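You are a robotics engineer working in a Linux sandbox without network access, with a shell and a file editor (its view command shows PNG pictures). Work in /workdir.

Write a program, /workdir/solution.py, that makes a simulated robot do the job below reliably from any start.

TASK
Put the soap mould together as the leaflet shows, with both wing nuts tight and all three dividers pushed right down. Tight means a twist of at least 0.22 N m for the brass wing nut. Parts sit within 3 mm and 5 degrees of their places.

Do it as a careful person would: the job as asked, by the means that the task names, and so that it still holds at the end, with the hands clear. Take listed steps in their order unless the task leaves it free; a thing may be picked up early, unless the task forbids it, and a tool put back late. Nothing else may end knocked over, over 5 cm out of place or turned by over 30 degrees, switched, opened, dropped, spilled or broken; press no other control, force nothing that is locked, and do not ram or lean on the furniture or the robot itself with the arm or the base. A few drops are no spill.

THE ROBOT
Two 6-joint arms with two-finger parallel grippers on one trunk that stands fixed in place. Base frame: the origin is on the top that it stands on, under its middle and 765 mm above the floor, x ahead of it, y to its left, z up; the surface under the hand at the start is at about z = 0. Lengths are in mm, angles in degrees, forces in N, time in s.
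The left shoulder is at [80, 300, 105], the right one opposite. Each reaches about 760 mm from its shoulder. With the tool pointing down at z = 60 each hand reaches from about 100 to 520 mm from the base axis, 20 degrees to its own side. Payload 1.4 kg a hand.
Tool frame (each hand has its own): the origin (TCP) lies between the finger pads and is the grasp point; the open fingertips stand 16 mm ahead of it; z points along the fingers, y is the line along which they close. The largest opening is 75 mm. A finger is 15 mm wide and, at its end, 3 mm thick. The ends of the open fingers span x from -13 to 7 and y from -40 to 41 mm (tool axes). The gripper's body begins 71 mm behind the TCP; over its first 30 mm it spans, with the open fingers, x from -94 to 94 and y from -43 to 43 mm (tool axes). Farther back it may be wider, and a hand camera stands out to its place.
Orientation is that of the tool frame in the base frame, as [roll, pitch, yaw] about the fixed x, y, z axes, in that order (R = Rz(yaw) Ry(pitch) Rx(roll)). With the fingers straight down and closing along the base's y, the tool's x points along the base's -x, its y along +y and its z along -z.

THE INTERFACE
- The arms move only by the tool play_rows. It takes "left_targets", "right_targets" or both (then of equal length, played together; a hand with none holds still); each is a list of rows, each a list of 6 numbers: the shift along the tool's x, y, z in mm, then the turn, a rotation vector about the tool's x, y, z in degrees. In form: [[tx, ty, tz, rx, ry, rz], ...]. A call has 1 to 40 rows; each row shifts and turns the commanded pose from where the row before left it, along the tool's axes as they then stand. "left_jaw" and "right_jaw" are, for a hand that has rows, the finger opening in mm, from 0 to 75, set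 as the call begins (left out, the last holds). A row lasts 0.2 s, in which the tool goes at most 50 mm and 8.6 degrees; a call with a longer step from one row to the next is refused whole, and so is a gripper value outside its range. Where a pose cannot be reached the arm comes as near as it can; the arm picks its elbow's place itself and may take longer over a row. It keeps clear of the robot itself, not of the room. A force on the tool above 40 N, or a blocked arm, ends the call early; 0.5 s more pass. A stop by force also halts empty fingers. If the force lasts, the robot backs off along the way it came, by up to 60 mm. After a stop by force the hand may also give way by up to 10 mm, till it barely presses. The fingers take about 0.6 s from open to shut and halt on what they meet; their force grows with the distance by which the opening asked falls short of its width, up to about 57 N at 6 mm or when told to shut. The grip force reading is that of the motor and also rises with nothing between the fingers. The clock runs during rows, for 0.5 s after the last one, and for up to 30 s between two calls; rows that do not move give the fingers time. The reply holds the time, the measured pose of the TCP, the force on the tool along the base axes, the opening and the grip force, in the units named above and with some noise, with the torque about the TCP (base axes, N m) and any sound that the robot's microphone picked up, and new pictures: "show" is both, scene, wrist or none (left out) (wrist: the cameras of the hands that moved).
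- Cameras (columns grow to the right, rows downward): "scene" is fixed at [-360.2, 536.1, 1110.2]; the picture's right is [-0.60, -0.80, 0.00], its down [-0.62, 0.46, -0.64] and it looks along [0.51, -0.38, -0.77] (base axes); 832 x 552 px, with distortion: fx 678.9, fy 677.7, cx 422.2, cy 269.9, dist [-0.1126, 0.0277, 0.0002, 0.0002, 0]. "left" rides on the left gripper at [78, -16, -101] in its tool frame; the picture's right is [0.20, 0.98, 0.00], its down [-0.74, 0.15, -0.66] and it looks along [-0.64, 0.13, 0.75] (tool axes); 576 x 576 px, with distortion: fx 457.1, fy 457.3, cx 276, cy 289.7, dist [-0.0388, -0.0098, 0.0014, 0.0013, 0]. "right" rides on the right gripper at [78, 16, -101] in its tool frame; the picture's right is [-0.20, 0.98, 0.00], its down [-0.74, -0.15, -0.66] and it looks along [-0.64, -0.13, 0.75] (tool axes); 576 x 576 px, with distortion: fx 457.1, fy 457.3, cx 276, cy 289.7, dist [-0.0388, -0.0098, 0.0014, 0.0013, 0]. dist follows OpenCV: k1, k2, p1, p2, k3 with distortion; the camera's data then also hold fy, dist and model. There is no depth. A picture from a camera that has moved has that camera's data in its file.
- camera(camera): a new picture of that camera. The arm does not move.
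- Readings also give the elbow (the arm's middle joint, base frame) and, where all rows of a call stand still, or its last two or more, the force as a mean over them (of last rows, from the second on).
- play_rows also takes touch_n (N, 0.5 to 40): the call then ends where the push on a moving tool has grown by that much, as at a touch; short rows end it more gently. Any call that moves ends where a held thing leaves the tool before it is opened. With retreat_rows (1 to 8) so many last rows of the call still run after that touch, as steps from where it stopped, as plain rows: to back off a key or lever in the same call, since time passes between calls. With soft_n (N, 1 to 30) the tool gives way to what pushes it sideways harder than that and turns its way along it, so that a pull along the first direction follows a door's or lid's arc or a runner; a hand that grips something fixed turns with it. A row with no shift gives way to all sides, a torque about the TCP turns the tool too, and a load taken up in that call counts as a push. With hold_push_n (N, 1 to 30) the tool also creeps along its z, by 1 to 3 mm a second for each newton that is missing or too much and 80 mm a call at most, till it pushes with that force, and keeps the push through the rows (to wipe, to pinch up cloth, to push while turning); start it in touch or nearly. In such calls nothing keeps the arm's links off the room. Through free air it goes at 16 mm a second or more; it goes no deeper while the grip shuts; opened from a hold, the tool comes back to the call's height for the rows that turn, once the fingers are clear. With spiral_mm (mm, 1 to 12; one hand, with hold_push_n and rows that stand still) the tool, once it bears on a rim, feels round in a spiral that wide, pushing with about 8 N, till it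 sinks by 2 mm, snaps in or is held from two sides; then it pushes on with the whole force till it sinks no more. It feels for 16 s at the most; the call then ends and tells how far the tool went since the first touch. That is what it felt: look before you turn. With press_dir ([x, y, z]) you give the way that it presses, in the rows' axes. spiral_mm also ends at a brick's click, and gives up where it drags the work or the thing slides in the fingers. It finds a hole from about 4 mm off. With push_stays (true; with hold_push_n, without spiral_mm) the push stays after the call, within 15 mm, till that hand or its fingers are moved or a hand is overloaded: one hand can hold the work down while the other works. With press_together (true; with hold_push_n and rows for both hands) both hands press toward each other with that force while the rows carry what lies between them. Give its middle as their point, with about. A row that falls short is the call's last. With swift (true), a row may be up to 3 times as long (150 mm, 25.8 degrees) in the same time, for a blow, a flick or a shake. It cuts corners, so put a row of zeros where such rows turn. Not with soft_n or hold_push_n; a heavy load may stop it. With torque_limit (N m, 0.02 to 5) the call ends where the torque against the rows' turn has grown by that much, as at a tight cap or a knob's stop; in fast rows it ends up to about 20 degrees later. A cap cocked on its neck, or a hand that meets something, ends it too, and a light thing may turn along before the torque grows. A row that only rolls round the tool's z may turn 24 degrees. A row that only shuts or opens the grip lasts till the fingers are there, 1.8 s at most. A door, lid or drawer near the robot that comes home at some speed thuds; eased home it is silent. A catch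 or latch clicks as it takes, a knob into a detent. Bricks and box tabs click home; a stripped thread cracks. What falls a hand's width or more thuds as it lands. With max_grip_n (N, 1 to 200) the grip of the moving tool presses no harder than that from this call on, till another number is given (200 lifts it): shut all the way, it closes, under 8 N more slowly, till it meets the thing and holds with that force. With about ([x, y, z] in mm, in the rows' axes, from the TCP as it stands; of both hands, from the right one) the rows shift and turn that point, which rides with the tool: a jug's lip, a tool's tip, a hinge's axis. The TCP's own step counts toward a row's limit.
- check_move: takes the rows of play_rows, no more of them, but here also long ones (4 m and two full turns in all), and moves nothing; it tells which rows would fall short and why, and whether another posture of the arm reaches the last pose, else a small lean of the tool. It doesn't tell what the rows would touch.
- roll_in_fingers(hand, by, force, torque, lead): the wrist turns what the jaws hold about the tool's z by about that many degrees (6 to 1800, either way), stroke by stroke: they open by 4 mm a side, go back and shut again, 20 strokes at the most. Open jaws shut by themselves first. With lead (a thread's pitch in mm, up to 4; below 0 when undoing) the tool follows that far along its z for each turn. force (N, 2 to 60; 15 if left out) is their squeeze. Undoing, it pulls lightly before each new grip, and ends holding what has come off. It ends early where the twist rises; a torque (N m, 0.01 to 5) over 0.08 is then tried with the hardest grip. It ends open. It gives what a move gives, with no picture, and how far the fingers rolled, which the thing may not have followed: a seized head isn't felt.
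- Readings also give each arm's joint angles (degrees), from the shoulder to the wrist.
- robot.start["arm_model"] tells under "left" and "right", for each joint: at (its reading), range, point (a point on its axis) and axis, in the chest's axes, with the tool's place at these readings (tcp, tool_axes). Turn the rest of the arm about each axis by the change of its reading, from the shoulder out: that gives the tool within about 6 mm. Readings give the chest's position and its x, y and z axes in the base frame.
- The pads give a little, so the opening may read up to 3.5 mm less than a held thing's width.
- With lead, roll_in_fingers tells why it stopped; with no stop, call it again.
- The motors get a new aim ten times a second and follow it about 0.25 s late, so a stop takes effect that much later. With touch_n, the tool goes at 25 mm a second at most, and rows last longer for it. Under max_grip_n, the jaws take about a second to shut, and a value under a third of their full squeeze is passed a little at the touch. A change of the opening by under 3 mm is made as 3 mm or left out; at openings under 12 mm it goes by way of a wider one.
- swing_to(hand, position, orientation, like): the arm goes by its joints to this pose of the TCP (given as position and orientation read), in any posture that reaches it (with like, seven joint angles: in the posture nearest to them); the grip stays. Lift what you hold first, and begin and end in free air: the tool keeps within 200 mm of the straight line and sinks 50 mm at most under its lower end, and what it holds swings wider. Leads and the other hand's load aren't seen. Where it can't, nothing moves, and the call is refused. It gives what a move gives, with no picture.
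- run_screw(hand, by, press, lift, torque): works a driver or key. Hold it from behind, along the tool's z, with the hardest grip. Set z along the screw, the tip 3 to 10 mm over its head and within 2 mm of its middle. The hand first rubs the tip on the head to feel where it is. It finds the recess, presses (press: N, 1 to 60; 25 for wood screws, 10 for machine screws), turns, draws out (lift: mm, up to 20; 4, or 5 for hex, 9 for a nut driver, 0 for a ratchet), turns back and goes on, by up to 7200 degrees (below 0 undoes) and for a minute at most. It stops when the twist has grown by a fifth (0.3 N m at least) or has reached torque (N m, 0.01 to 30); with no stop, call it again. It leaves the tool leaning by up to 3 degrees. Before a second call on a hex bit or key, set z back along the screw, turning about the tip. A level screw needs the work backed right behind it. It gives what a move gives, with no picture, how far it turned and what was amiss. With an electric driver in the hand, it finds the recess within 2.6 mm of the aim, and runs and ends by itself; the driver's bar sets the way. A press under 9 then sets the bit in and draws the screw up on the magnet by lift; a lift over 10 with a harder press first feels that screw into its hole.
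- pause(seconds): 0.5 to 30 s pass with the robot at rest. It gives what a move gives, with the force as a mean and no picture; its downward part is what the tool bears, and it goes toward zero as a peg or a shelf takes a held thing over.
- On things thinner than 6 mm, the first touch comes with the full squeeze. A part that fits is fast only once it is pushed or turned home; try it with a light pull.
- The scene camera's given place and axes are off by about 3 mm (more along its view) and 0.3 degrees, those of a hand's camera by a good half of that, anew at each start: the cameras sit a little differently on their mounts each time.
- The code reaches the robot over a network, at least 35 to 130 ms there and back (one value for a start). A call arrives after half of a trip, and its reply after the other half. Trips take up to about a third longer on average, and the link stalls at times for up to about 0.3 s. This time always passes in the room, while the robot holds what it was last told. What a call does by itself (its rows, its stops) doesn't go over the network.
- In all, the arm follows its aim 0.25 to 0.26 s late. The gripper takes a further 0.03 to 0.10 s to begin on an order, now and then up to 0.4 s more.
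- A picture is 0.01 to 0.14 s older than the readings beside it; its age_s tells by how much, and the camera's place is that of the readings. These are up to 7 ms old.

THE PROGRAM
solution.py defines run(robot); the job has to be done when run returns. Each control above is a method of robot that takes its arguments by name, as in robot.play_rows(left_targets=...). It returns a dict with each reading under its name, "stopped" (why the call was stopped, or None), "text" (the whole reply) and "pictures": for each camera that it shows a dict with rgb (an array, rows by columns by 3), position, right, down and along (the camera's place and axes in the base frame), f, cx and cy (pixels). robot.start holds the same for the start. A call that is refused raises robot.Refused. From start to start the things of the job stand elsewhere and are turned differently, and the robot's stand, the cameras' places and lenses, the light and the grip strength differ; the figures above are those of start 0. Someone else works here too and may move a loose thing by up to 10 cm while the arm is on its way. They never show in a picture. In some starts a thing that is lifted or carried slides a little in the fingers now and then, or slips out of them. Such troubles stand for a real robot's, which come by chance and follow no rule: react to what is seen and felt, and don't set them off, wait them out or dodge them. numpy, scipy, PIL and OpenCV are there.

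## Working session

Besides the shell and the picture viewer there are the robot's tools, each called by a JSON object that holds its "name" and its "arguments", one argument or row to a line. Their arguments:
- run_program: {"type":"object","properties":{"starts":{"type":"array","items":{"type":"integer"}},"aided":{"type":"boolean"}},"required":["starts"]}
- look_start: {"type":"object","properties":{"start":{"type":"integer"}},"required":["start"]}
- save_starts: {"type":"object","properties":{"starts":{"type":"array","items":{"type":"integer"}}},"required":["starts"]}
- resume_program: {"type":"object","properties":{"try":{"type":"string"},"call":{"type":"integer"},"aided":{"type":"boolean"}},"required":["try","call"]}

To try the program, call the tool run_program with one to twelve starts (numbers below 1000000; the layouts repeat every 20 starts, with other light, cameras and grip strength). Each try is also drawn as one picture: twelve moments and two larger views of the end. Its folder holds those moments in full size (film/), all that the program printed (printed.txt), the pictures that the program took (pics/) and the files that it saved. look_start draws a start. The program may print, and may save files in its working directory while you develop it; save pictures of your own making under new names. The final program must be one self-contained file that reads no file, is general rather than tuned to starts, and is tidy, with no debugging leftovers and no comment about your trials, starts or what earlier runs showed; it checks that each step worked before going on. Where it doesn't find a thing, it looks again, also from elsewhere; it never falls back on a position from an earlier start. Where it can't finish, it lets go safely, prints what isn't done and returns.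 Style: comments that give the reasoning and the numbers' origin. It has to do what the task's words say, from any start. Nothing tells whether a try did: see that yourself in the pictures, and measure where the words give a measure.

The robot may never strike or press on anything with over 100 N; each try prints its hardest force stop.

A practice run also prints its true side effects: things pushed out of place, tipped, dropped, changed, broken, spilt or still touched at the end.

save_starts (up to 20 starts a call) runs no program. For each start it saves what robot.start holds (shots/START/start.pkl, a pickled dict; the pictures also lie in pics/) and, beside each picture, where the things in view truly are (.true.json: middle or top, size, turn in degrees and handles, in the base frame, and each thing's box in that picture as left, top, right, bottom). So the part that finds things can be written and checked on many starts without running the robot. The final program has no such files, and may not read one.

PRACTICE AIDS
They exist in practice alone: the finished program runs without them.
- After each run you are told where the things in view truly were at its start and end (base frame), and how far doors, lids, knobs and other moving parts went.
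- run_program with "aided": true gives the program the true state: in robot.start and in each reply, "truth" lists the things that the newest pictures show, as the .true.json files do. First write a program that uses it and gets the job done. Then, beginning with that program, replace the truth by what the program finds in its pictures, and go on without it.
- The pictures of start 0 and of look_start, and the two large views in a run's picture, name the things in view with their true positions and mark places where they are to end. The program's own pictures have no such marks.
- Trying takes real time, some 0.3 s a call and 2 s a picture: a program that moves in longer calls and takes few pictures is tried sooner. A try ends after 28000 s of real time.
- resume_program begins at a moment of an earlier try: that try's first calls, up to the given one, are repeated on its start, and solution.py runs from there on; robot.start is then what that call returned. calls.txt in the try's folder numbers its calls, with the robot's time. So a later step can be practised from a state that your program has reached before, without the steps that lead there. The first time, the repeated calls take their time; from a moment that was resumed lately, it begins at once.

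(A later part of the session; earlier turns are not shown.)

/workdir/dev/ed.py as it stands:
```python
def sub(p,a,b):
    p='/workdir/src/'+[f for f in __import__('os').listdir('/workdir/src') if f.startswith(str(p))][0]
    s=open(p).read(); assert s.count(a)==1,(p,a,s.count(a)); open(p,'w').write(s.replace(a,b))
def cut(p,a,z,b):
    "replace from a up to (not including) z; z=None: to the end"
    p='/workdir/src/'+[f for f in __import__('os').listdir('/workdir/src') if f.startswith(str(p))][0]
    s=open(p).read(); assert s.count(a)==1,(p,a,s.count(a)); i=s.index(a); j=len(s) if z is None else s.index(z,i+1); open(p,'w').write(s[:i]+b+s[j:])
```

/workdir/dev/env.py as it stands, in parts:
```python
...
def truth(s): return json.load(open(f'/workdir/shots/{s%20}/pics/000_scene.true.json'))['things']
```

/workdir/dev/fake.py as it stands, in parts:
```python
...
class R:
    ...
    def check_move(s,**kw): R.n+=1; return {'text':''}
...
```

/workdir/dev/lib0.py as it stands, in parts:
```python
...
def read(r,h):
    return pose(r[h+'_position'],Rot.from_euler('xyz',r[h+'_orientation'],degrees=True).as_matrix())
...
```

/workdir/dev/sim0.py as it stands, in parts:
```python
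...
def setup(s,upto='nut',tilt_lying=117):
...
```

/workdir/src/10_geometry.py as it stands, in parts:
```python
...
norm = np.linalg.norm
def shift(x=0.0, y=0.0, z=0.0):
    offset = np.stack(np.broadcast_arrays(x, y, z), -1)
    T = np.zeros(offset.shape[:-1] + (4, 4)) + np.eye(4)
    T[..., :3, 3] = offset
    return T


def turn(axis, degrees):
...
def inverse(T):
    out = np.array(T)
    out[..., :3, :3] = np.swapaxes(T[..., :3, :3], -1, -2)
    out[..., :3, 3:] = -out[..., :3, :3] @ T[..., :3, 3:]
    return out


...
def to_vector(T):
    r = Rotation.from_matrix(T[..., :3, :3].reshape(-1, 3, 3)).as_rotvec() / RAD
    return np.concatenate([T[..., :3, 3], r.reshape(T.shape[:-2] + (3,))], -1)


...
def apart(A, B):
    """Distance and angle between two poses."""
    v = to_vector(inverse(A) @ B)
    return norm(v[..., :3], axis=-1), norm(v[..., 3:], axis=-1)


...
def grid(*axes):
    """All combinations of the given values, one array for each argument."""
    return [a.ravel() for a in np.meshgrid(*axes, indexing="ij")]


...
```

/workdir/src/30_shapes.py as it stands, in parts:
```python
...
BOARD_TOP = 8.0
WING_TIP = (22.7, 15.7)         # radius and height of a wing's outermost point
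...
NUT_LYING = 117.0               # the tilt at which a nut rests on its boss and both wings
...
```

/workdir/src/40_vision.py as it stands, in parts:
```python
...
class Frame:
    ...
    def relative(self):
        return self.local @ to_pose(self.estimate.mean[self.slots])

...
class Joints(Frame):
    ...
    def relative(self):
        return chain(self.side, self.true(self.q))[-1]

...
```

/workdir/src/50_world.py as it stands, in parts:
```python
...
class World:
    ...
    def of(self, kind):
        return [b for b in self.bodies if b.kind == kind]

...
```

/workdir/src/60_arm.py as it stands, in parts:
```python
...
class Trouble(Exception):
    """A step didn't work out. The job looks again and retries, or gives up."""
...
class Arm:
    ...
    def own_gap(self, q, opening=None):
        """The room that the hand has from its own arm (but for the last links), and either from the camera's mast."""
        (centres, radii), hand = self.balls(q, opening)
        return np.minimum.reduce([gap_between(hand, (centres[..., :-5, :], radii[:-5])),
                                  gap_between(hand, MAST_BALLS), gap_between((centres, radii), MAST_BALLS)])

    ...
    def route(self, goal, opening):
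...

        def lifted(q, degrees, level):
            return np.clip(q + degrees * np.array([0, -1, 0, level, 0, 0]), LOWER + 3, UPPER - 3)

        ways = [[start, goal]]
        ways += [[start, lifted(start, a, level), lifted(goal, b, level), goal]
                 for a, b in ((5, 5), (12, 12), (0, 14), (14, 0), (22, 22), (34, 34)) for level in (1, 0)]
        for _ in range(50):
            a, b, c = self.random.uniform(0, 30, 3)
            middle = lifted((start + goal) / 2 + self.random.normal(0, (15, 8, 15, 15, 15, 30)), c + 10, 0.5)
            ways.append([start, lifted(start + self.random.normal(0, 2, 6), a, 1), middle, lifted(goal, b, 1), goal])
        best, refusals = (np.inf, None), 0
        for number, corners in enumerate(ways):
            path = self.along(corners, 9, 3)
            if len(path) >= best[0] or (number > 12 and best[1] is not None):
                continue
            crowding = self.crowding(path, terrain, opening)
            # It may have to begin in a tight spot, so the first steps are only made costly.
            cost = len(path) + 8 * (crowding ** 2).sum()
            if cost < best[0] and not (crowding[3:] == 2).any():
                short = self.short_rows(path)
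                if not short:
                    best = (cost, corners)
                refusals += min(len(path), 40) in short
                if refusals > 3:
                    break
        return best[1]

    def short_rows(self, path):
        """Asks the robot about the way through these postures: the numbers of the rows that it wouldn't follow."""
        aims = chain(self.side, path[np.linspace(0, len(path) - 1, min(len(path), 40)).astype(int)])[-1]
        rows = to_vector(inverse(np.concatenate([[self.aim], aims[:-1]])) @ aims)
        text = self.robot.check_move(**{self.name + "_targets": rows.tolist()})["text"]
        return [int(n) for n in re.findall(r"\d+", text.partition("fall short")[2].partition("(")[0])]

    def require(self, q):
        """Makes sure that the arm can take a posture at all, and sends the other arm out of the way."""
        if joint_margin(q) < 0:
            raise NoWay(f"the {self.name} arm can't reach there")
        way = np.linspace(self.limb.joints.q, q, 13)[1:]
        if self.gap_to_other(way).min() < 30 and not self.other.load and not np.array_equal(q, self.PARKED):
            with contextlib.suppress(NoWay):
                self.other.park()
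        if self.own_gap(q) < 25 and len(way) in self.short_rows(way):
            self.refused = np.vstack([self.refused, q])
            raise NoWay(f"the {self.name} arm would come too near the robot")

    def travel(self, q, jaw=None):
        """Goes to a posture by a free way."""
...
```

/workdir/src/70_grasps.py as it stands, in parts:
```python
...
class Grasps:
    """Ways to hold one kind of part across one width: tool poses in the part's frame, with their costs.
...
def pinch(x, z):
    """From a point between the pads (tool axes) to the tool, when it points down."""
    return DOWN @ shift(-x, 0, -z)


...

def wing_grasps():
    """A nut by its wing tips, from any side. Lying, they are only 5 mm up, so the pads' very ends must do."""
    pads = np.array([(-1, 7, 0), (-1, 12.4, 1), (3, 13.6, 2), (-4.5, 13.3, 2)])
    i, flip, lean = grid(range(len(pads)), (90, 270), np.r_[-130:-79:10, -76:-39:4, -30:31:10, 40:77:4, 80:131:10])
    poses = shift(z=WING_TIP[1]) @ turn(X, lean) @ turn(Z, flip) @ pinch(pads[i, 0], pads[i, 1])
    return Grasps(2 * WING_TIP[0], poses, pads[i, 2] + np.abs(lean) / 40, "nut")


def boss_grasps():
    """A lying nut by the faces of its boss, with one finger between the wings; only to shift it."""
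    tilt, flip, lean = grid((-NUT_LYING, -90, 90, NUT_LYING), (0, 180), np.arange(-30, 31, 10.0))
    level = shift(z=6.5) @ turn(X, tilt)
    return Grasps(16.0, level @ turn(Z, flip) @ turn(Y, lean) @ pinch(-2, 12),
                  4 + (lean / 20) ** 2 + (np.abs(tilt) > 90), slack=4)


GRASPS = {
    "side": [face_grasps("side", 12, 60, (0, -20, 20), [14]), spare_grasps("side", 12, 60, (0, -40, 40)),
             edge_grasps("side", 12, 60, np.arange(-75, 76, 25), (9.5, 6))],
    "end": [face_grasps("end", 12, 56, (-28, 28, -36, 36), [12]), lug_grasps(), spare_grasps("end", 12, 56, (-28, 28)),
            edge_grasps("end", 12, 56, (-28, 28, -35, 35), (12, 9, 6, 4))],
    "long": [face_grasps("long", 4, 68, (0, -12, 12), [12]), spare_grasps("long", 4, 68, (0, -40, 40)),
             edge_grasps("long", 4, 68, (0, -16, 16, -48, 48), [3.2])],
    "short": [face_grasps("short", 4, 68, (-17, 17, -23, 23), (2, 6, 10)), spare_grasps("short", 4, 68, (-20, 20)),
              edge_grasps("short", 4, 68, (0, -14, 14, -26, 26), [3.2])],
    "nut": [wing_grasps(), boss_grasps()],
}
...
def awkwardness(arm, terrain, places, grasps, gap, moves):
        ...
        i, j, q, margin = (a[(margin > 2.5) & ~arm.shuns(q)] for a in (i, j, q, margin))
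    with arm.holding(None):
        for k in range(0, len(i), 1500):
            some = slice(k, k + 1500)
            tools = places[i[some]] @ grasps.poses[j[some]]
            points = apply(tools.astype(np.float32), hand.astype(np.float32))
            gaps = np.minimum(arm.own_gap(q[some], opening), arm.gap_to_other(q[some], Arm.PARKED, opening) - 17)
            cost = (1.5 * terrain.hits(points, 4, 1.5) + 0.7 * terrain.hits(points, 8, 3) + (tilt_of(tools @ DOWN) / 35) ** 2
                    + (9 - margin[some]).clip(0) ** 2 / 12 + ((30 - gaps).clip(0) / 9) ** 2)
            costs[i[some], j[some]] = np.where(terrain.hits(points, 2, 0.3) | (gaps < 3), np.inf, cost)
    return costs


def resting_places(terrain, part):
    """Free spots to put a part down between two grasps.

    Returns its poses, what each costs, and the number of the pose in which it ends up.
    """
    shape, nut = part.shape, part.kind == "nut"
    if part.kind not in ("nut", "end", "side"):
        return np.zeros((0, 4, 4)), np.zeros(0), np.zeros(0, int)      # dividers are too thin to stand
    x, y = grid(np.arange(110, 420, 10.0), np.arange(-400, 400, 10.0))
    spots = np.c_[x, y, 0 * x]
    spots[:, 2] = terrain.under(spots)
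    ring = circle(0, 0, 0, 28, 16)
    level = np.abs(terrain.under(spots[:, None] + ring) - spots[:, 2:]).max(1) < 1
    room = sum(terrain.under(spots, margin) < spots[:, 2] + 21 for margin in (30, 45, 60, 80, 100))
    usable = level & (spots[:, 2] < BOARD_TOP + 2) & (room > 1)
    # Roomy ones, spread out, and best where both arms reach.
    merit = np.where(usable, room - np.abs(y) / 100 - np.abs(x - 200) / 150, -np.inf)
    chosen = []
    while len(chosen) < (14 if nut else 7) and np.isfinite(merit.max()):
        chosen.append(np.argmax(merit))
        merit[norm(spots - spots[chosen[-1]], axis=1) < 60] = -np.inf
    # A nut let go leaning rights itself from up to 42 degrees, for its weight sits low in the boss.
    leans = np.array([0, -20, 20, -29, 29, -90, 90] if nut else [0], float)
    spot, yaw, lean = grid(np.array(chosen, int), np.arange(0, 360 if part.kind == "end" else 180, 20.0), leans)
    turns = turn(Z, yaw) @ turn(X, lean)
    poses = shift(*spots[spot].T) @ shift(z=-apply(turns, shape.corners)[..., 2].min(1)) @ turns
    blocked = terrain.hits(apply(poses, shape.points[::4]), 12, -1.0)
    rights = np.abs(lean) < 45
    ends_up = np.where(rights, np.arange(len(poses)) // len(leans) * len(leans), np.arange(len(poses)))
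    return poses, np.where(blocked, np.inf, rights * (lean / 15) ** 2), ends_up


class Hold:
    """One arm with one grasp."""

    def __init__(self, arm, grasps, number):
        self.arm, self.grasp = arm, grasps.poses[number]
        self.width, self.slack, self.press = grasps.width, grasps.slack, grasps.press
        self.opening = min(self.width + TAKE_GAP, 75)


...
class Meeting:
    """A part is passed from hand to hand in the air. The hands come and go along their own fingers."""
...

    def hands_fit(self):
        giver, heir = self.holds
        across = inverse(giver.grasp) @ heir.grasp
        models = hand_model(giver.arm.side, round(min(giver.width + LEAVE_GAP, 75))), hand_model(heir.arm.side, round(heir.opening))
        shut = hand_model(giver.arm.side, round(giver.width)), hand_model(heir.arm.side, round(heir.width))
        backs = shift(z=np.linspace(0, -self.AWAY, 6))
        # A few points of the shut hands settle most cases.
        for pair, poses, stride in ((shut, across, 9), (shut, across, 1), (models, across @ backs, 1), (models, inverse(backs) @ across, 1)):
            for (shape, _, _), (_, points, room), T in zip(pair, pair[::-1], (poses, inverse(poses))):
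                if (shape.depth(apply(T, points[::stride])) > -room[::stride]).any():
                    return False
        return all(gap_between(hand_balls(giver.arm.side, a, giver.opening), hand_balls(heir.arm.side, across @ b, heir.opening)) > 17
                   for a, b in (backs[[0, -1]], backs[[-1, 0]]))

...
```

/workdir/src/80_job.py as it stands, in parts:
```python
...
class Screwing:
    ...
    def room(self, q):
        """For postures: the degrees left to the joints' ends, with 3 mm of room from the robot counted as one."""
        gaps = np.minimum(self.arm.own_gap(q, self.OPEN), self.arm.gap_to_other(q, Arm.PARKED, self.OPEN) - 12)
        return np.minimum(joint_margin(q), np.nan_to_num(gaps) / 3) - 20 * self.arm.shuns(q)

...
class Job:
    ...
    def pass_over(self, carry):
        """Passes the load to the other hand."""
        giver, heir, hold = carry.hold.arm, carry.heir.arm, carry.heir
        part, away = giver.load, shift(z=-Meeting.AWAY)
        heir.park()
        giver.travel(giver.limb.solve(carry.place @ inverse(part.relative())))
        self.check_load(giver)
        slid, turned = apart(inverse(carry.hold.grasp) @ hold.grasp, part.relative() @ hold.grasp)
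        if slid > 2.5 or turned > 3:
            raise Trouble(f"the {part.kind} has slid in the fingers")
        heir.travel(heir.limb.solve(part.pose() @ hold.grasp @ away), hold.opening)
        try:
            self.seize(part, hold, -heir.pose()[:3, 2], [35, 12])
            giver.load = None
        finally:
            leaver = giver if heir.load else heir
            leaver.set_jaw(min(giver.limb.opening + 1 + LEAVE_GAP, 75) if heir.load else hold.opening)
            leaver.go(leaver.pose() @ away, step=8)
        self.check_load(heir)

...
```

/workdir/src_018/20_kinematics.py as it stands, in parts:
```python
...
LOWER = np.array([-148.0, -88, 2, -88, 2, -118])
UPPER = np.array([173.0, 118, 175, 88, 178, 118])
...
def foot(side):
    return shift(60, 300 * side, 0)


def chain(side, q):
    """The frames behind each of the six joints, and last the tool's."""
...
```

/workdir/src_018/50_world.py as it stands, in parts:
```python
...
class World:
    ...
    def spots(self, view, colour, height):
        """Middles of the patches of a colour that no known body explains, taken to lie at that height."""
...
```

```bash
cd /workdir && cat dev/ed.py dev/t22.py dev/fake.py dev/nl.sh dev/lg.sh dev/noscrew.py dev/sides.py
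```

```text
def sub(p,a,b):
    p='/workdir/src/'+[f for f in __import__('os').listdir('/workdir/src') if f.startswith(str(p))][0]
    s=open(p).read(); assert s.count(a)==1,(p,a,s.count(a)); open(p,'w').write(s.replace(a,b))
def cut(p,a,z,b):
    "replace from a up to (not including) z; z=None: to the end"
    p='/workdir/src/'+[f for f in __import__('os').listdir('/workdir/src') if f.startswith(str(p))][0]
    s=open(p).read(); assert s.count(a)==1,(p,a,s.count(a)); i=s.index(a); j=len(s) if z is None else s.index(z,i+1); open(p,'w').write(s[:i]+b+s[j:])
exec(open('/workdir/dev/sim0.py').read())
def follow(w,arms,part,seats):
    out='';arm=None
    for hop in range(6):
        t=time.time(); p=Plan(arms,w,part,seats); c=p.from_hand(arm) if arm else p.from_rest()
        if arm: arm.load=None; arm.limb.opening=arm.jaw=75; arm=None
        if not np.isfinite(c.cost): return out+'FAIL(%.0fs)'%(time.time()-t)
        h=c.hold; out+='%s%.0f/w%.0f'%(h.arm.name[0].upper(),c.cost,h.width)+('(%.0fs)'%(time.time()-t) if time.time()-t>8 else '')
        if c.seat is not None: return out+' ok'
        if c.heir:
            arm=c.heir.arm; arm.load=part; arm.limb.opening=c.heir.width-1; arm.jaw=0; part.place(arm.limb.tool,inverse(c.heir.grasp),np.zeros(6)); out+=' => '
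        else:
            T=c.place; out+=' [%.0f] '%tilt_of(T)
            if tilt_of(T)<45: T=shift(*T[:2,3],arms[0].terrain(part).under(T[:3,3]))@turn(Z,yaw_of(T))
            part.place(None,T,np.zeros(6))
    return out+'LOOP'
if __name__=='__main__':
  kind=sys.argv[1]
  for s in map(int,sys.argv[2:]):
    w,arms=setup(s,kind,90); B=w.base.pose(); part=w.of(kind)[0]
    if kind=='nut':
        for part,seats in zip(w.of(kind),seats_of(kind)):
            T=part.pose()
            for n,seats in enumerate(seats_of(kind)): part.place(None,T,np.zeros(6)); print(s,'nut',n,follow(w,arms,part,seats),flush=True)
        continue
    for y in (0,70,-70,135,-135):
        if kind!='side' and abs(y)<100: continue
        for tilt in {'end':(55,-90,180)}.get(kind,(90,-90)):
            lay(w,part,apply(B,np.array([[0,y+(36 if y==0 else 0),0.]]))[0,:2],yaw_of(B)+3,tilt)
            print(s,y,tilt,part.middle().round(),follow(w,arms,part,seats_of(kind)[-1]),flush=True)
# fake.py start [drop kind tilt y]: the whole job on a kinematic stand-in, to catch plain errors
import os; os.environ.setdefault('OPENBLAS_NUM_THREADS','1')
exec(open('/workdir/dev/sim0.py').read())
def dev(*a):
    if a[0] in('TROUBLE','tight') or os.environ.get('V') and a[0].strip() not in('move','stroke','lower'): print(R.n,*[x.round(1) if isinstance(x,np.ndarray) else x for x in a],flush=True)
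class R:
    n=0; width={'left':0,'right':0}; turned=0; seq=''
    class Refused(Exception): pass
    def __init__(s,k):
        s.start=pickle.load(open(f'/workdir/shots/{k}/start.pkl','rb')); s.r=dict(s.start,stopped=None); s.T={}
    def play_rows(s,**kw):
        R.n+=1; s.r['stopped']=None
        for h in('left','right'):
            if h+'_targets' not in kw: continue
            T=s.T.get(h,job.world.limbs[h].read); rows=np.array(kw[h+'_targets']); k=3 if kw.get('swift') else 1
            assert len(rows)<=40 and norm(rows[:,:3],axis=1).max()<=50*k and norm(rows[:,3:],axis=1).max()<=8.6*k,(rows,k)
            for r in rows: T=T@to_pose(r)
            s.T[h]=T; s.r[h+'_position']=T[:3,3]; s.r[h+'_orientation']=Rotation.from_matrix(T[:3,:3]).as_euler('xyz',degrees=True)
            if h+'_jaw' in kw: s.r[h+'_opening']=kw[h+'_jaw'] or R.width[h]-1
            if 'torque_limit' in kw: R.turned+=1
            s.r[h+'_wrist_torque']=[0,0,0.5 if R.turned%4==0 else 0]
            if 'torque_limit' in kw and R.turned%4==0: s.r['stopped']='torque'
        return s.r
    def check_move(s,**kw): R.n+=1; return {'text':''}
    def camera(s,camera): R.n+=1; return {'pictures':s.start['pictures']}
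    def pause(s,**kw): return s.r
class V:
    def __init__(s,*a): pass
World.view=lambda s,*a:V()
def _see(s,view,watch=()):
    for b in watch:
        if b.parent is s.base and b.seat is None and not b.fast:
            S=np.concatenate(seats_of(b.kind)); b.place(s.base,S[np.argmin(sum(apart(S,b.relative())))],np.zeros(6))
    return {b:(np.float64(50),np.float64(.7)) for b in s.known()}
World.see=_see
TRUE={}
def _add(s,name,p,near): s.body.place(None,TRUE[s.body],np.zeros(6)); s.views.append(0); return len(s.views)
Hunt.add=_add
_seize,_down,_hover,_run=Job.seize,Job.set_down,Job.hover,Screwing.run
def seize(s,part,hold,*a): R.width[hold.arm.name]=hold.width; R.seq+=' %s%s%.0f'%(hold.arm.name[0].upper(),part.kind[:2],hold.width); return _seize(s,part,hold,*a)
def down(s,arm,place):
    part=arm.load; _down(s,arm,place); m=apply(place,part.shape.middle[None])[0]
    t=tilt_of(place); lay(s.world,part,m[:2],yaw_of(place),0 if t<45 and part.kind in('nut','side','end') else np.sign(place[2,1]+1e-9)*90); TRUE[part]=part.pose()
DROP=sys.argv[2:]
def hover(s,arm,seat):
    r=_hover(s,arm,seat); part=arm.load
    if DROP and DROP[1]==part.kind:
        mode,_,tilt,y=DROP; DROP.clear(); keep=part.parent,part.local; B=s.world.base.pose()
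        lay(s.world,part,apply(B,np.array([[0,float(y),0]]))[0,:2],yaw_of(B)+3,float(tilt)); TRUE[part]=part.pose(); part.place(*keep,np.zeros(6))
        s.robot.r[arm.name+'_opening']=0 if mode=='drop' else 2
    return r
def srun(s): R.width[s.arm.name]=45.4; return _run(s)
Job.seize,Job.set_down,Job.hover,Screwing.run=seize,down,hover,srun
for k in map(int,sys.argv[1].split(',')):
    t=time.time(); R.n=0; R.seq=''; DROP[:]=sys.argv[2:]; job=Job(R(k)); w,_=setup(k,'side',90)
    for a,b in zip(job.world.bodies,w.bodies):
        if b.parent is None: a.place(None,b.pose(),np.zeros(6))
        a.known=a.kind!='nut'; TRUE[a]=b.pose()
    job.surveyed=True; Job.survey=lambda s:s.park()
    job.park(); job.run(); print(k,'calls',R.n,'open',job.open_steps(),R.seq,'%.0fs'%(time.time()-t),flush=True)
grep -E "carry|held|gripped|TROUBLE|found|set down|seated|tight" /workdir/runs/$1/log.txt | sed -n "/carry ${3:-nut}/,\$p" | sed -E 's/\.[0-9]+//g; s/ [0-9]+s / /; s/False/F/g; s/True/T/g; s/-0\b/0/g; s/TROUBLE the/!/' | cut -c1-100 | uniq | head -${2:-40}
# lg.sh run [n]: the main lines of a log
grep -v -E "^\S+ \S+ +(see|move|stroke|lower|CHECKPOINT)|^ |^$|^<run" /workdir/runs/$1/log.txt | cut -c1-190 | awk '{k=$0; sub(/^[^ ]+ [^ ]+ /,"",k); if(!(k in s)){print; s[k]=1}}' | tail -${2:-60}
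Screwing.run = lambda self: None
_os=Job.open_steps
Job.open_steps=lambda s:[x for x in _os(s) if x[0]=='side']
```

```bash
cd /workdir && cat src/50_world.py
```

```text
class Limb:
    """Where an arm and its camera truly are, as far as the estimate knows."""

    def __init__(self, estimate, name, start):
        self.estimate, self.name, self.side = estimate, name, 1 if name == "left" else -1
        self.joints = Joints(estimate, self.side)
        self.hand = Frame(estimate, self.joints, sigma=sigmas(0.7, 0.7, 1.0, 1.0))
        self.tool = Frame(estimate, self.hand, sigma=self.UNEXPLAINED)
        self.note(start)
        picture = start["pictures"][name]
        self.lens = Lens(picture)
        self.camera = Frame(estimate, self.tool, inverse(self.read) @ camera_pose(picture), sigmas(1.7, 1.7, 0.25, 0.25))
        self.q_seen = self.joints.q

    # What the joints' terms leave unexplained; it changes smoothly with the posture.
    UNEXPLAINED = sigmas(0.8, 0.8, 0.25, 0.25)

    def note(self, reply):
        """Takes in the readings of a reply."""
        self.read = shift(*reply[self.name + "_position"])
        self.read[:3, :3] = Rotation.from_euler("xyz", reply[self.name + "_orientation"], degrees=True).as_matrix()
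        q = solve_joints(self.side, self.read)
        self.joints.q = q if np.isfinite(q).all() else np.delete(reply[self.name + "_joint angles"], 2)
        self.opening = reply[self.name + "_opening"]
        self.force = np.array(reply.get(self.name + "_mean force", reply[self.name + "_force"]))
        self.torque = np.array(reply[self.name + "_wrist_torque"])

    def age(self):
        """Lets go of the unexplained part, the more the farther the joints went since the last picture."""
        keep = 0.98 * np.exp(-0.5 * (norm(self.joints.q - self.q_seen) / 40) ** 2)
        self.estimate.forget(self.tool.slots, keep)
        self.tool.loosen(self.UNEXPLAINED * np.sqrt(1 - keep ** 2))
        self.q_seen = self.joints.q

    def frames(self, q):
        """The true frames of the links, and last the tool's, at these readings."""
        stand = self.joints.parent.pose()
        frames = [stand @ F for F in chain(self.side, self.joints.true(np.asarray(q)))]
        return frames[:-1] + [frames[-1] @ self.hand.relative() @ self.tool.relative()]

    def solve(self, T):
        """The joint readings at which the tool truly is at T."""
        wanted = inverse(self.joints.parent.pose()) @ T @ inverse(self.hand.relative() @ self.tool.relative())
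        q = true = solve_joints(self.side, wanted)
        for _ in range(3):
            q = true - (self.joints.true(q) - q)
        return q


def robot_outline(limb, other, camera, tool=None, opening=None):
    """The pieces and balls of both arms, in the axes of a camera (limb's own, or the scene's)."""
    back = inverse(camera)
    pieces, balls = [apply(back, p) for p in MAST], []
    for arm in (limb, other):
        mine = arm is limb and tool is not None
        T = back @ (tool if mine else arm.tool.pose())
        pieces += [apply(T, p) for p in hand_pieces(opening if mine else arm.opening)]
        if not mine:
            pieces += [apply(T, p) for p in camera_pieces(arm.side)]
            centres, radii = arm_balls(arm.frames(arm.joints.q))
            balls += zip(apply(back, centres), radii)
    return pieces, balls


class World:
    """The robot and the things of the job, kept up to date from pictures."""

    ENOUGH = 8.0        # weight of edges in view, about three long ones, below which a body isn't judged
    FITS = 0.38         # share of matching edges: between a right fit's and a wrong one's

    def __init__(self, start):
        self.estimate = e = Estimate()
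        self.limbs = {name: Limb(e, name, start) for name in ("left", "right")}
        # The brief's 3 mm and 0.3 degrees.
        self.overview = Frame(e, None, camera_pose(start["pictures"]["scene"]), sigmas(3, 4, 0.3, 0.3))
        self.bodies = [Body(e, kind) for kind in ("base", "left board", "right board", "leaflet", "side", "side",
                                                  "end", "end", "long", "short", "short", "nut", "nut")]
        self.base, self.left_board, self.right_board, self.leaflet = self.bodies[:4]
        for board, racks in ((self.left_board, LEFT_RACKS), (self.right_board, RIGHT_RACKS)):
            for kind, places in racks.items():
                for part, (x, y) in zip(self.of(kind), places):
                    part.place(board, shift(x, y, BOARD_TOP), (3, 0.3, 0.1, 0.7, 0.1, 0.3))
        self.find_mounts(start)

    def find_mounts(self, start):
        """The hand cameras sit a little differently each time; the fingers' outlines tell how."""
        fingers = Body(self.estimate, "nut")
        for name, limb in self.limbs.items():
            fingers.shape = Shape(hand_pieces(limb.opening)[:10], step=1.5)
            fingers.place(limb.tool, shift(), sigmas(0.2, 0.2, 0.05, 0.05))
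            view = View(start["pictures"][name], limb.camera)
            view.block([])
            fit = Fit(self.estimate, view, [fingers], [fingers])
            fit.search([fingers])
            fit.polish()
            fit.commit()

    def of(self, kind):
        return [b for b in self.bodies if b.kind == kind]

    def known(self):
        return [b for b in self.bodies if b.known]

    def view(self, name, picture, scale=1.0):
        limb = self.limbs.get(name)
        view = View(picture, limb.camera if limb else self.overview, scale)
        if limb:
            other = self.limbs["right" if name == "left" else "left"]
            view.block(*robot_outline(limb, other, view.camera.pose(), limb.tool.pose(), limb.opening))
        else:
            view.block(*robot_outline(*self.limbs.values(), view.camera.pose()))
        return view

    def see(self, view, watch=()):
        """Corrects the estimate by a picture, and returns the verdict on each body.

        The watched bodies are searched for one by one. A body that doesn't fit has no say.
        """
        for limb in self.limbs.values():
            limb.age()
        for body in self.known():
            body.loosen(sigmas(0.1, 0.05, 0.015, 0.03))     # so that no fit is ever final
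        bodies = [b for b in self.known() if b is not self.leaflet or view.camera is self.overview]
        for healing in (False, True):
            fit = Fit(self.estimate, view, bodies, self.known())
            fit.search(bodies)
            fit.search(bodies, 600)
            for body in watch:
                fit.search([b for b in bodies if b.rides_on(body)], 1200)
            fit.polish()
            verdict = fit.verdict()
            # What stands free and fits badly in plain view may have been nudged: doubt it, and fit again.
            nudged = [b for b, (shown, share) in verdict.items()
                      if b.parent is None and shown > 4 * self.ENOUGH and share < self.FITS + 0.1]
            if healing or not nudged or view.camera is self.overview:
                break
            fit.undo()
            for body in nudged:
                body.loosen(sigmas(4, 0.3, 0.1, 1.5))
            watch = list(watch) + nudged
        for body, (shown, share) in verdict.items():
            if shown > self.ENOUGH * (1 if body in watch else 3):
                body.suspect = share < self.FITS - 0.05
        # A glimpse of a vaguely known body matches too easily to be believed.
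        fit.bodies = [b for b, (shown, share) in verdict.items()
                      if share >= self.FITS and shown > (3 if b.doubt() < 2 or b in watch else 4 * self.ENOUGH)]
        if sum(verdict[b][0] for b in fit.bodies) < self.ENOUGH:
            fit.undo()
            return {b: (shown, min(share, CHANCE)) for b, (shown, share) in verdict.items()}
        fit.move(0)
        fit.polish((SHARP,) * 3)
        fit.commit()
        return verdict

    def sinking(self, body):
        """How deep a body reaches into the table or a known thing; negative if it floats."""
        points = apply(body.pose(), np.vstack([body.shape.points, body.shape.skin]))
        return max([-points[:, 2].min()] + [b.shape.depth(apply(inverse(b.pose()), points)).max()
                                            for b in self.known() if not b.rides_on(body)])


class Still:
    """A camera as it stood when it took a picture."""

    def __init__(self, camera):
        self.stood = camera.pose()

    def pose(self):
        return self.stood

    def motion(self):
        return np.zeros((6, Estimate.SIZE))


class Hunt:
    """Finds a body, with what rides on it, whose pose isn't known.

    In one picture, wood grain and parallel edges can pass for a part; in two from different sides they don't.
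    """

    def __init__(self, world, body):
        self.world, self.body = world, body
        self.group = [b for b in world.bodies if b.rides_on(body)]
        self.others = [b for b in world.known() if b not in self.group]
        self.views, self.poses = [], []

    def guess(self, view, turns, places, spacing, count):
        """The most promising distinct poses among all turns (poses) shifted to all places (n x 3).

        For speed, the outline and the colours of each turn are moved about as they are.
        """
        camera, middle, scores = view.camera.pose(), places.mean(0), []
        moves = ((places - middle) @ camera[:3, :3]).astype(np.float32)[:, None]
        for T in turns:
            self.body.place(None, shift(*middle) @ T, np.zeros(6))
            c = Contour(view, camera, self.group, self.group, anywhere=True)
            i = np.arange(len(c.points))[::len(c.points) // 110 + 1]
            points = c.points[i].astype(np.float32) + moves
            pixels = view.project(points)
            found = view.shows(pixels, points[..., 2]) * (agreement(*view.match(pixels, c.bins[i]), 2.0) - CHANCE)
            skin, colours = (a[::len(a) // 110 + 1] for a in skin_in_sight(camera, self.group, self.group))
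            scores.append(found @ c.weights[i] / max(c.weights[i].sum(), 1e-9)
                          + 0.7 * view.colour_match(skin.astype(np.float32) + moves, colours).mean(1))
        order = np.argsort(-np.ravel(scores))[:3000]
        poses, chosen = shift(*places[order % len(places)].T) @ turns[order // len(places)], []
        corners = self.body.shape.corners[::5]
        while len(poses) and len(chosen) < count:
            chosen.append(poses[0])
            poses = poses[norm(apply(poses, corners) - apply(poses[0], corners), axis=-1).max(1) > spacing]
        return chosen

    def fit(self, view):
        """Fits the body alone to a picture. Returns a score, the weight of edges in view, and whether it fits."""
        estimate, body, screens = self.world.estimate, self.body, self.group + self.others
        own = np.zeros_like(estimate.spread)
        own[body.slots, body.slots] = estimate.spread[body.slots, body.slots]
        fit = Fit(estimate, view, self.group, screens, own)
        fit.search(self.group, 300)
        fit.polish()
        estimate.spread[body.slots, body.slots] = fit.spread()[body.slots, body.slots]
        body.loosen(sigmas(1.2, 1.2, 0.5, 0.5))     # by that much the cameras of two pictures may disagree
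        shown, share = np.transpose(list(fit.verdict().values()))
        shown, share = shown.sum(), shown @ share / max(shown.sum(), 1e-9)
        match = view.colour_match(*skin_in_sight(view.camera.pose(), self.group, screens))
        colour = match.sum() / max(np.count_nonzero(match), 1)
        return (shown * (share - World.FITS + 0.7 * colour) - 0.25 * fit.z @ fit.z, shown,
                share > World.FITS + 0.05 and colour > -0.2)

    def choose(self, view, poses, sigma):
        """Leaves the body at that pose which, fitted to one picture, does best. Returns whether it fits."""
        results = []
        for T in poses:
            self.body.place(None, T, sigma)
            results.append((*self.fit(view), self.body.pose()))
        _, shown, fits, T = max(results, key=lambda result: result[0])
        self.body.place(None, T, sigma)
        return fits and shown > World.ENOUGH

    def brass_spots(self, view):
        """Middles of the brass patches that no known nut explains, taken to lie 15 mm up."""
        camera, height = view.camera.pose(), 15.0
        mask = ((view.classes()[COLOURS.index("brass")] > 0) & np.isinf(view.blocked)).astype(np.uint8)
        for body in self.others:
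            points = apply(inverse(camera) @ body.pose(), body.shape.corners)
            if body.kind == "nut" and points[:, 2].min() > 20:
                outline = cv2.convexHull(view.project(points).astype(np.int32))
                cv2.fillConvexPoly(mask, outline, 0)
                cv2.polylines(mask, [outline], True, 0, 7)
        # Glints split a patch, so pieces within about 10 mm are joined.
        pixel = (camera[2, 3] - height) / view.focal[0] * 1.2
        size = int(10 / pixel) | 1
        count, labels = cv2.connectedComponents(cv2.dilate(mask, np.ones((size, size), np.uint8)))
        found = []
        for k in range(1, count):
            v, u = np.nonzero(mask * (labels == k))
            ray = camera[:3, :3] @ np.r_[((u.mean(), v.mean()) - view.centre) / view.focal, 1]
            depth = (height - camera[2, 3]) / min(ray[2], -1e-3)
            found.append((len(u) * (depth / view.focal[0]) ** 2, camera[:3, 3] + depth * ray))
        # A nut shows 200 to 700 mm^2, of which glints and shade may take most.
        return [place for area, place in found if 40 < area < 1600 and -50 < place[0] < 560 and abs(place[1]) < 620]

    def resting_guesses(self, view, near):
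        """Poses in which the body may rest: a nut at the brass patches, all else as far off as it can have got."""
        shape, nut = self.body.shape, self.body.kind == "nut"
        centres, offsets = [near], np.arange(-120, 121, 6.0)
        if nut:
            spots = sorted(self.brass_spots(view), key=lambda spot: norm(spot - near))
            centres, offsets = spots[:1] + centres * bool(not spots or norm(spots[0] - near) > 12), offsets[14:27] / 2.4
        ground = Terrain(self.others)
        ground.widened[0] = cv2.medianBlur(ground.heights.clip(0, 255).astype(np.uint8), 31)
        x, y = grid(offsets, offsets)
        poses = []
        for centre, tilts in itertools.product(centres, RESTS.get(self.body.kind, [[0]])):
            yaw, tilt = grid(np.arange(0, 360, min(8 / shape.radius / RAD, 15)), tilts)
            turns = turn(Z, yaw) @ turn(X, tilt) @ shift(*-shape.middle)
            turns = shift(z=-apply(turns, shape.corners)[..., 2].min(1)) @ turns
            places = np.c_[centre[0] + x, centre[1] + y, 0 * x][np.hypot(x, y) < 1.1 * offsets[-1]]
            places[:, 2] = ground.under(places)
            poses += self.guess(view, turns, places, 6 if nut else 12, 6)
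        return poses

    def frozen(self, name, picture, scale):
        """A view in which the edges of known things don't count, with those edges and how well each shows."""
        view = self.world.view(name, picture, scale)
        view.camera = Still(view.camera)
        c = Contour(view, view.camera.pose(), self.others, self.others)
        if self.body.kind != "nut":
            for pixel in c.pixels:
                cv2.circle(view.blocked, tuple(map(int, pixel + 0.5)), 2, 0.0, -1)
        return view, c.points, c.weights * (agreement(*view.match(c.pixels, c.bins), 1.5) - World.FITS)

    def add(self, name, picture, near):
        """Takes in one more picture and leaves the body at the likeliest pose.

        Returns how many more pictures bear that pose out than speak against it.
        """
        body, results = self.body, []
        # The guesses lie some 3 pixels apart in the coarse picture.
        coarse = self.frozen(name, picture, 1.0 if name == "scene" else 0.6 if body.kind == "nut" else 0.36)[0]
        self.views.insert(0, self.frozen(name, picture, 1.0 if name == "scene" else 0.75))
        angle = min(4 / body.shape.radius / RAD, 9)
        for T in self.poses + self.resting_guesses(coarse, near):
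            body.place(None, T, sigmas(3, 4, 1.5 * angle, angle) if body.kind in RESTS else sigmas(6, 0.3, 0.05, 2.5))
            if body.kind in RESTS:
                body.loosen((0, 0, 0, 9, 0, 0), T @ shift(*body.shape.middle))
            self.fit(coarse)
            total, votes = 0.0, 0
            for view, edges, showing in self.views:
                score, shown, fits = self.fit(view)
                # Known edges that it would hide must not show.
                total += score - showing.sum() + showing[Screen(view.camera.pose(), self.group).visible(edges)].sum()
                votes += (shown > World.ENOUGH) * (1 if fits else -1)
            amiss = max(abs(self.world.sinking(body)) - 4, 0)
            results.append((total - amiss, votes * (amiss < 4), body.pose()))
        results.sort(key=lambda result: -result[0])
        # Turned over, a part differs only by its notches, which the next picture may show better.
        centre = shift(*body.shape.middle)
        self.poses = [T for _, _, T in results[:5]]
        self.poses += [self.poses[0] @ centre @ turn(axis, 180) @ inverse(centre) for axis in (X, Y) if body.kind in RESTS]
        body.place(None, self.poses[0], sigmas(2, 1.5, angle / 2, angle / 2) if body.kind in RESTS else sigmas(3, 0.3, 0.05, 1))
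        dev("  find?", body.kind, near, body.middle(), tilt_of(body.pose()), results[0][1], np.array([r[0] for r in results[:5]]))  # dev
        return int(results[0][1])
```

```bash
cd /workdir && cp -r src src_022 && python3 - <<'EOF'
exec(open('dev/ed.py').read())
cut(60,'        def lifted(q, degrees, level):','        best, refusals =','''        def lifted(q, degrees, joints):
            return np.clip(q + degrees * np.array([0, *joints, 0, 0]), LOWER + 3, UPPER - 3)

        # By the shoulder, or by the elbow, which also takes the hand away from the upper arm.
        lifts = [(-1, 0, 1), (-1, 0, 0), (0, -1, 0.5)]
        ways = [[start, goal]]
        ways += [[start, lifted(start, a, joints), lifted(goal, b, joints), goal]
                 for a, b in ((5, 5), (12, 12), (0, 14), (14, 0), (22, 22), (34, 34)) for joints in lifts]
        plain = len(ways)
        for joints in lifts * 17:
            a, b, c = self.random.uniform(0, 30, 3)
            middle = lifted((start + goal) / 2 + self.random.normal(0, (15, 8, 15, 15, 15, 30)), c + 10, joints)
            ways.append([start, lifted(start + self.random.normal(0, 2, 6), a, joints), middle, lifted(goal, b, joints), goal])
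''')
sub(60,'(number > 12 and best[1] is not None)','(number >= plain and best[1] is not None)')
cut(60,'                short = self.short_rows(path)','    def require','''                if self.objection(path):
                    refusals += 1
                else:
                    best = (cost, corners)
                if refusals > 6:
                    break
        return best[1]

    def objection(self, path):
        """Asks the robot about the way through these postures. Returns why it would fall short, or an empty text."""
        aims = chain(self.side, path[np.linspace(0, len(path) - 1, min(len(path), 40)).astype(int)])[-1]
        rows = to_vector(inverse(np.concatenate([[self.aim], aims[:-1]])) @ aims)
        return self.robot.check_move(**{self.name + "_targets": rows.tolist()})["text"].partition("fall short")[2]

''')
sub(60,'if self.own_gap(q) < 25 and len(way) in self.short_rows(way):','if self.own_gap(q) < 35 and "no clear posture" in self.objection(way):')

sub(70,'| (gaps < 3), np.inf, cost)','| (gaps < 10), np.inf, cost)')
sub(70,'((30 - gaps).clip(0) / 9) ** 2','((35 - gaps).clip(0) / 9) ** 2')
cut(70,'def wing_grasps():','GRASPS = {','''def wing_grasps():
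    """A nut by its wing tips, from any side. Lying, they are only 5 mm up, so the pads' very ends must do."""
    pads = np.array([(-1, 7, 0), (-1, 12.4, 1), (3, 13.6, 3), (-4.5, 13.3, 3)])
    leans = np.r_[10:31:10, 40:77:4, 80:180:10]
    i, flip, lean = grid(range(len(pads)), (90, 270), np.r_[0, 180, leans, -leans])
    poses = shift(z=WING_TIP[1]) @ turn(X, lean) @ turn(Z, flip) @ pinch(pads[i, 0], pads[i, 1])
    return Grasps(2 * WING_TIP[0], poses, pads[i, 2] + np.minimum(np.abs(lean) / 40, 1), "nut")


def boss_grasps():
    """A nut by the round of its boss, with the fingers on either side of the wings."""
    height, flip, lean = grid((5.5, 7.5), (0, 180), np.arange(-40, 41, 10.0))
    poses = shift(z=height) @ turn(Z, flip) @ turn(Y, lean) @ pinch(-1, 12)
    return Grasps(17.6, poses, 0.5 + (lean / 30) ** 2 + (height > 6) * 0.5, "nut")


def bore_grasps():
    """A lying nut by the rim of its bore, if a wing tip can't be got at. Any deeper, a finger would jam between the wings."""
    tilt, flip, lean = grid((-NUT_LYING, -103, -90, 90, 103, NUT_LYING), (0, 180), np.arange(-30, 31, 10.0))
    rim = shift(0, -6.5 * np.sign(tilt), 5.5) @ turn(X, tilt)
    return Grasps(12.0, rim @ turn(Z, flip) @ turn(Y, lean) @ pinch(-1, 14),
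                  9 + (lean / 15) ** 2 + (np.abs(tilt) - 90) / 10, slack=2)


''')
sub(70,'"nut": [wing_grasps(), boss_grasps()],','"nut": [wing_grasps(), boss_grasps(), bore_grasps()],')
sub(70,'''    usable = level & (spots[:, 2] < BOARD_TOP + 2) & (room > 1)
''','''    # Near its foot an arm has to fold up too tightly.
    away = np.min([norm(spots - foot(side)[:3, 3], axis=1) for side in (-1, 1)], 0) > 190
    usable = level & away & (spots[:, 2] < BOARD_TOP + 2) & (room > 1)
''')
sub(70,'np.arange(110, 420, 10.0), np.arange(-400','np.arange(130, 420, 10.0), np.arange(-400')
sub(70,'[0, -20, 20, -29, 29, -90, 90] if nut','[0, -20, 20, -29, 29] if nut')
cut(70,'    rights = np.abs(lean) < 45','\n\nclass Hold','''    return poses, np.where(blocked, np.inf, (lean / 15) ** 2), np.arange(len(poses)) // len(leans) * len(leans)
''')
sub(70,'''    def hands_fit(self):
        giver, heir''','''    def hands_fit(self, slack=0.0):
        """Whether the hands have the room that they need, less slack, all the way."""
        giver, heir''')
sub(70,'> -room[::stride]).any():','> slack - room[::stride]).any():')
sub(70,'across @ b, heir.opening)) > 17','across @ b, heir.opening)) > 17 - 3 * slack')
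cut(80,'        slid, turned = apart(inverse(carry.hold.grasp)','        heir.travel(','''        carry.hold.grasp = inverse(part.relative())
        if not Meeting(part, carry.hold, hold).hands_fit(slack=2.5):
            raise Trouble(f"the {part.kind} has slid in the fingers")
''')
EOF
grep -n "tilt" shots/1/pics/*scene*.true.json | head -0; python3 - <<'EOF'
exec(open('/workdir/dev/env.py').read())
print([[round(t['tilt']) for t in truth(s) if 'nut' in t['name']] for s in range(20)])
EOF
(python3 dev/t22.py nut 0 1 2 3 4 > /tmp/a.txt &  python3 dev/t22.py nut 5 6 7 8 9 > /tmp/b.txt; wait); cat /tmp/a.txt /tmp/b.txt
```

```text
[[117, 90], [90, 90], [0, 90], [90, 90], [90, 90], [90, 90], [117, 90], [117], [90], [90, 90], [90, 90], [90, 0], [90], [90, 90], [0], [90, 90], [90, 90], [90, 90], [131, 90], [90]]
0 nut 0 R7/w45 ok
0 nut 1 R10/w45 ok
0 nut 0 L8/w45 ok
0 nut 1 L8/w45 ok
1 nut 0 R6/w45 ok
1 nut 1 R8/w45 ok
1 nut 0 R6/w45 ok
1 nut 1 R6/w45 ok
2 nut 0 R0/w45 ok
2 nut 1 L3/w45 ok
2 nut 0 R30/w12 => L0/w45 ok
2 nut 1 R28/w12 => L0/w45 ok
3 nut 0 L27/w45 [29] R0/w45 ok
3 nut 1 L27/w45 [29] L0/w45 ok
3 nut 0 R29/w12 => L0/w45 ok
3 nut 1 R28/w12 => L0/w45 ok
4 nut 0 R24/w45 [29] R0/w45 ok
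4 nut 1 R25/w45 [29] R2/w45 ok
4 nut 0 FAIL(0s)
4 nut 1 FAIL(0s)
5 nut 0 R6/w45 ok
5 nut 1 R6/w45 ok
5 nut 0 R30/w12 => L0/w45 ok
5 nut 1 R29/w12 => L0/w45 ok
6 nut 0 L21/w45 [29] R0/w45 ok
6 nut 1 L21/w45 [29] L0/w45 ok
6 nut 0 R28/w12 => L0/w45 ok
6 nut 1 R28/w12 => L0/w45 ok
7 nut 0 R6/w45 ok
7 nut 1 R6/w45 ok
7 nut 0 R6/w45 ok
7 nut 1 R6/w45 ok
8 nut 0 R8/w45 ok
8 nut 1 R12/w45 ok
8 nut 0 R8/w45 ok
8 nut 1 R12/w45 ok
9 nut 0 L22/w45 [20] R0/w45 ok
9 nut 1 L22/w45 [20] L0/w45 ok
9 nut 0 L8/w45 ok
9 nut 1 L8/w45 ok
```

```bash
cd /workdir && cat > dev/t32.py <<'EOF'
exec(open('/workdir/dev/sim0.py').read())
w,arms=setup(3,'nut',90); part=w.of('nut')[1]
W,B,O=GRASPS['nut']; print(len(W.poses),len(B.poses),len(O.poses))
def desc(T): return np.r_[T[:3,3],T[:3,2],T[:3,0]].round(1)
L,R=arms
gi=[i for i,T in enumerate(W.poses) if abs(T[2,2])<0.01 and T[1,2]<0 and W.costs[i]<2.5]
for i in gi:
    g=Hold(R,W,i); res=[]
    for j in range(len(B.poses)):
        h=Hold(L,B,j); m=Meeting(part,g,h)
        res.append(next((s for s in (0,1,2,3,4,6,8) if m.hands_fit(s)),9))
    print(desc(W.poses[i]),''.join(map(str,res)))
for j in range(0,len(B.poses)): print(j,desc(B.poses[j])) if j in(0,4,8,9,13,17) else 0
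EOF
python3 dev/t32.py
```

```text
384 36 84
[-0.   7.  16.7  0.  -1.  -0.  -0.  -0.   1. ] 633699999633699999623689999623689999
[ 0.   7.  14.7 -0.  -1.   0.   0.  -0.  -1. ] 999999999999999999999999999999999999
[-0.  12.4 16.7  0.  -1.  -0.  -0.  -0.   1. ] 833699999833699999622699999622699999
[ 0.  12.4 14.7 -0.  -1.   0.   0.  -0.  -1. ] 999999999999999999999999999999999999
0 [-8.5  0.  14.   0.6  0.  -0.8 -0.8  0.  -0.6]
4 [-1.   0.  17.5  0.   0.  -1.  -1.   0.  -0. ]
8 [ 6.9  0.  15.3 -0.6  0.  -0.8 -0.8  0.   0.6]
9 [ 8.5 -0.  14.  -0.6  0.  -0.8  0.8 -0.  -0.6]
13 [ 1.  -0.  17.5 -0.   0.  -1.   1.  -0.  -0. ]
17 [-6.9  0.  15.3  0.6 -0.  -0.8  0.8 -0.   0.6]
```

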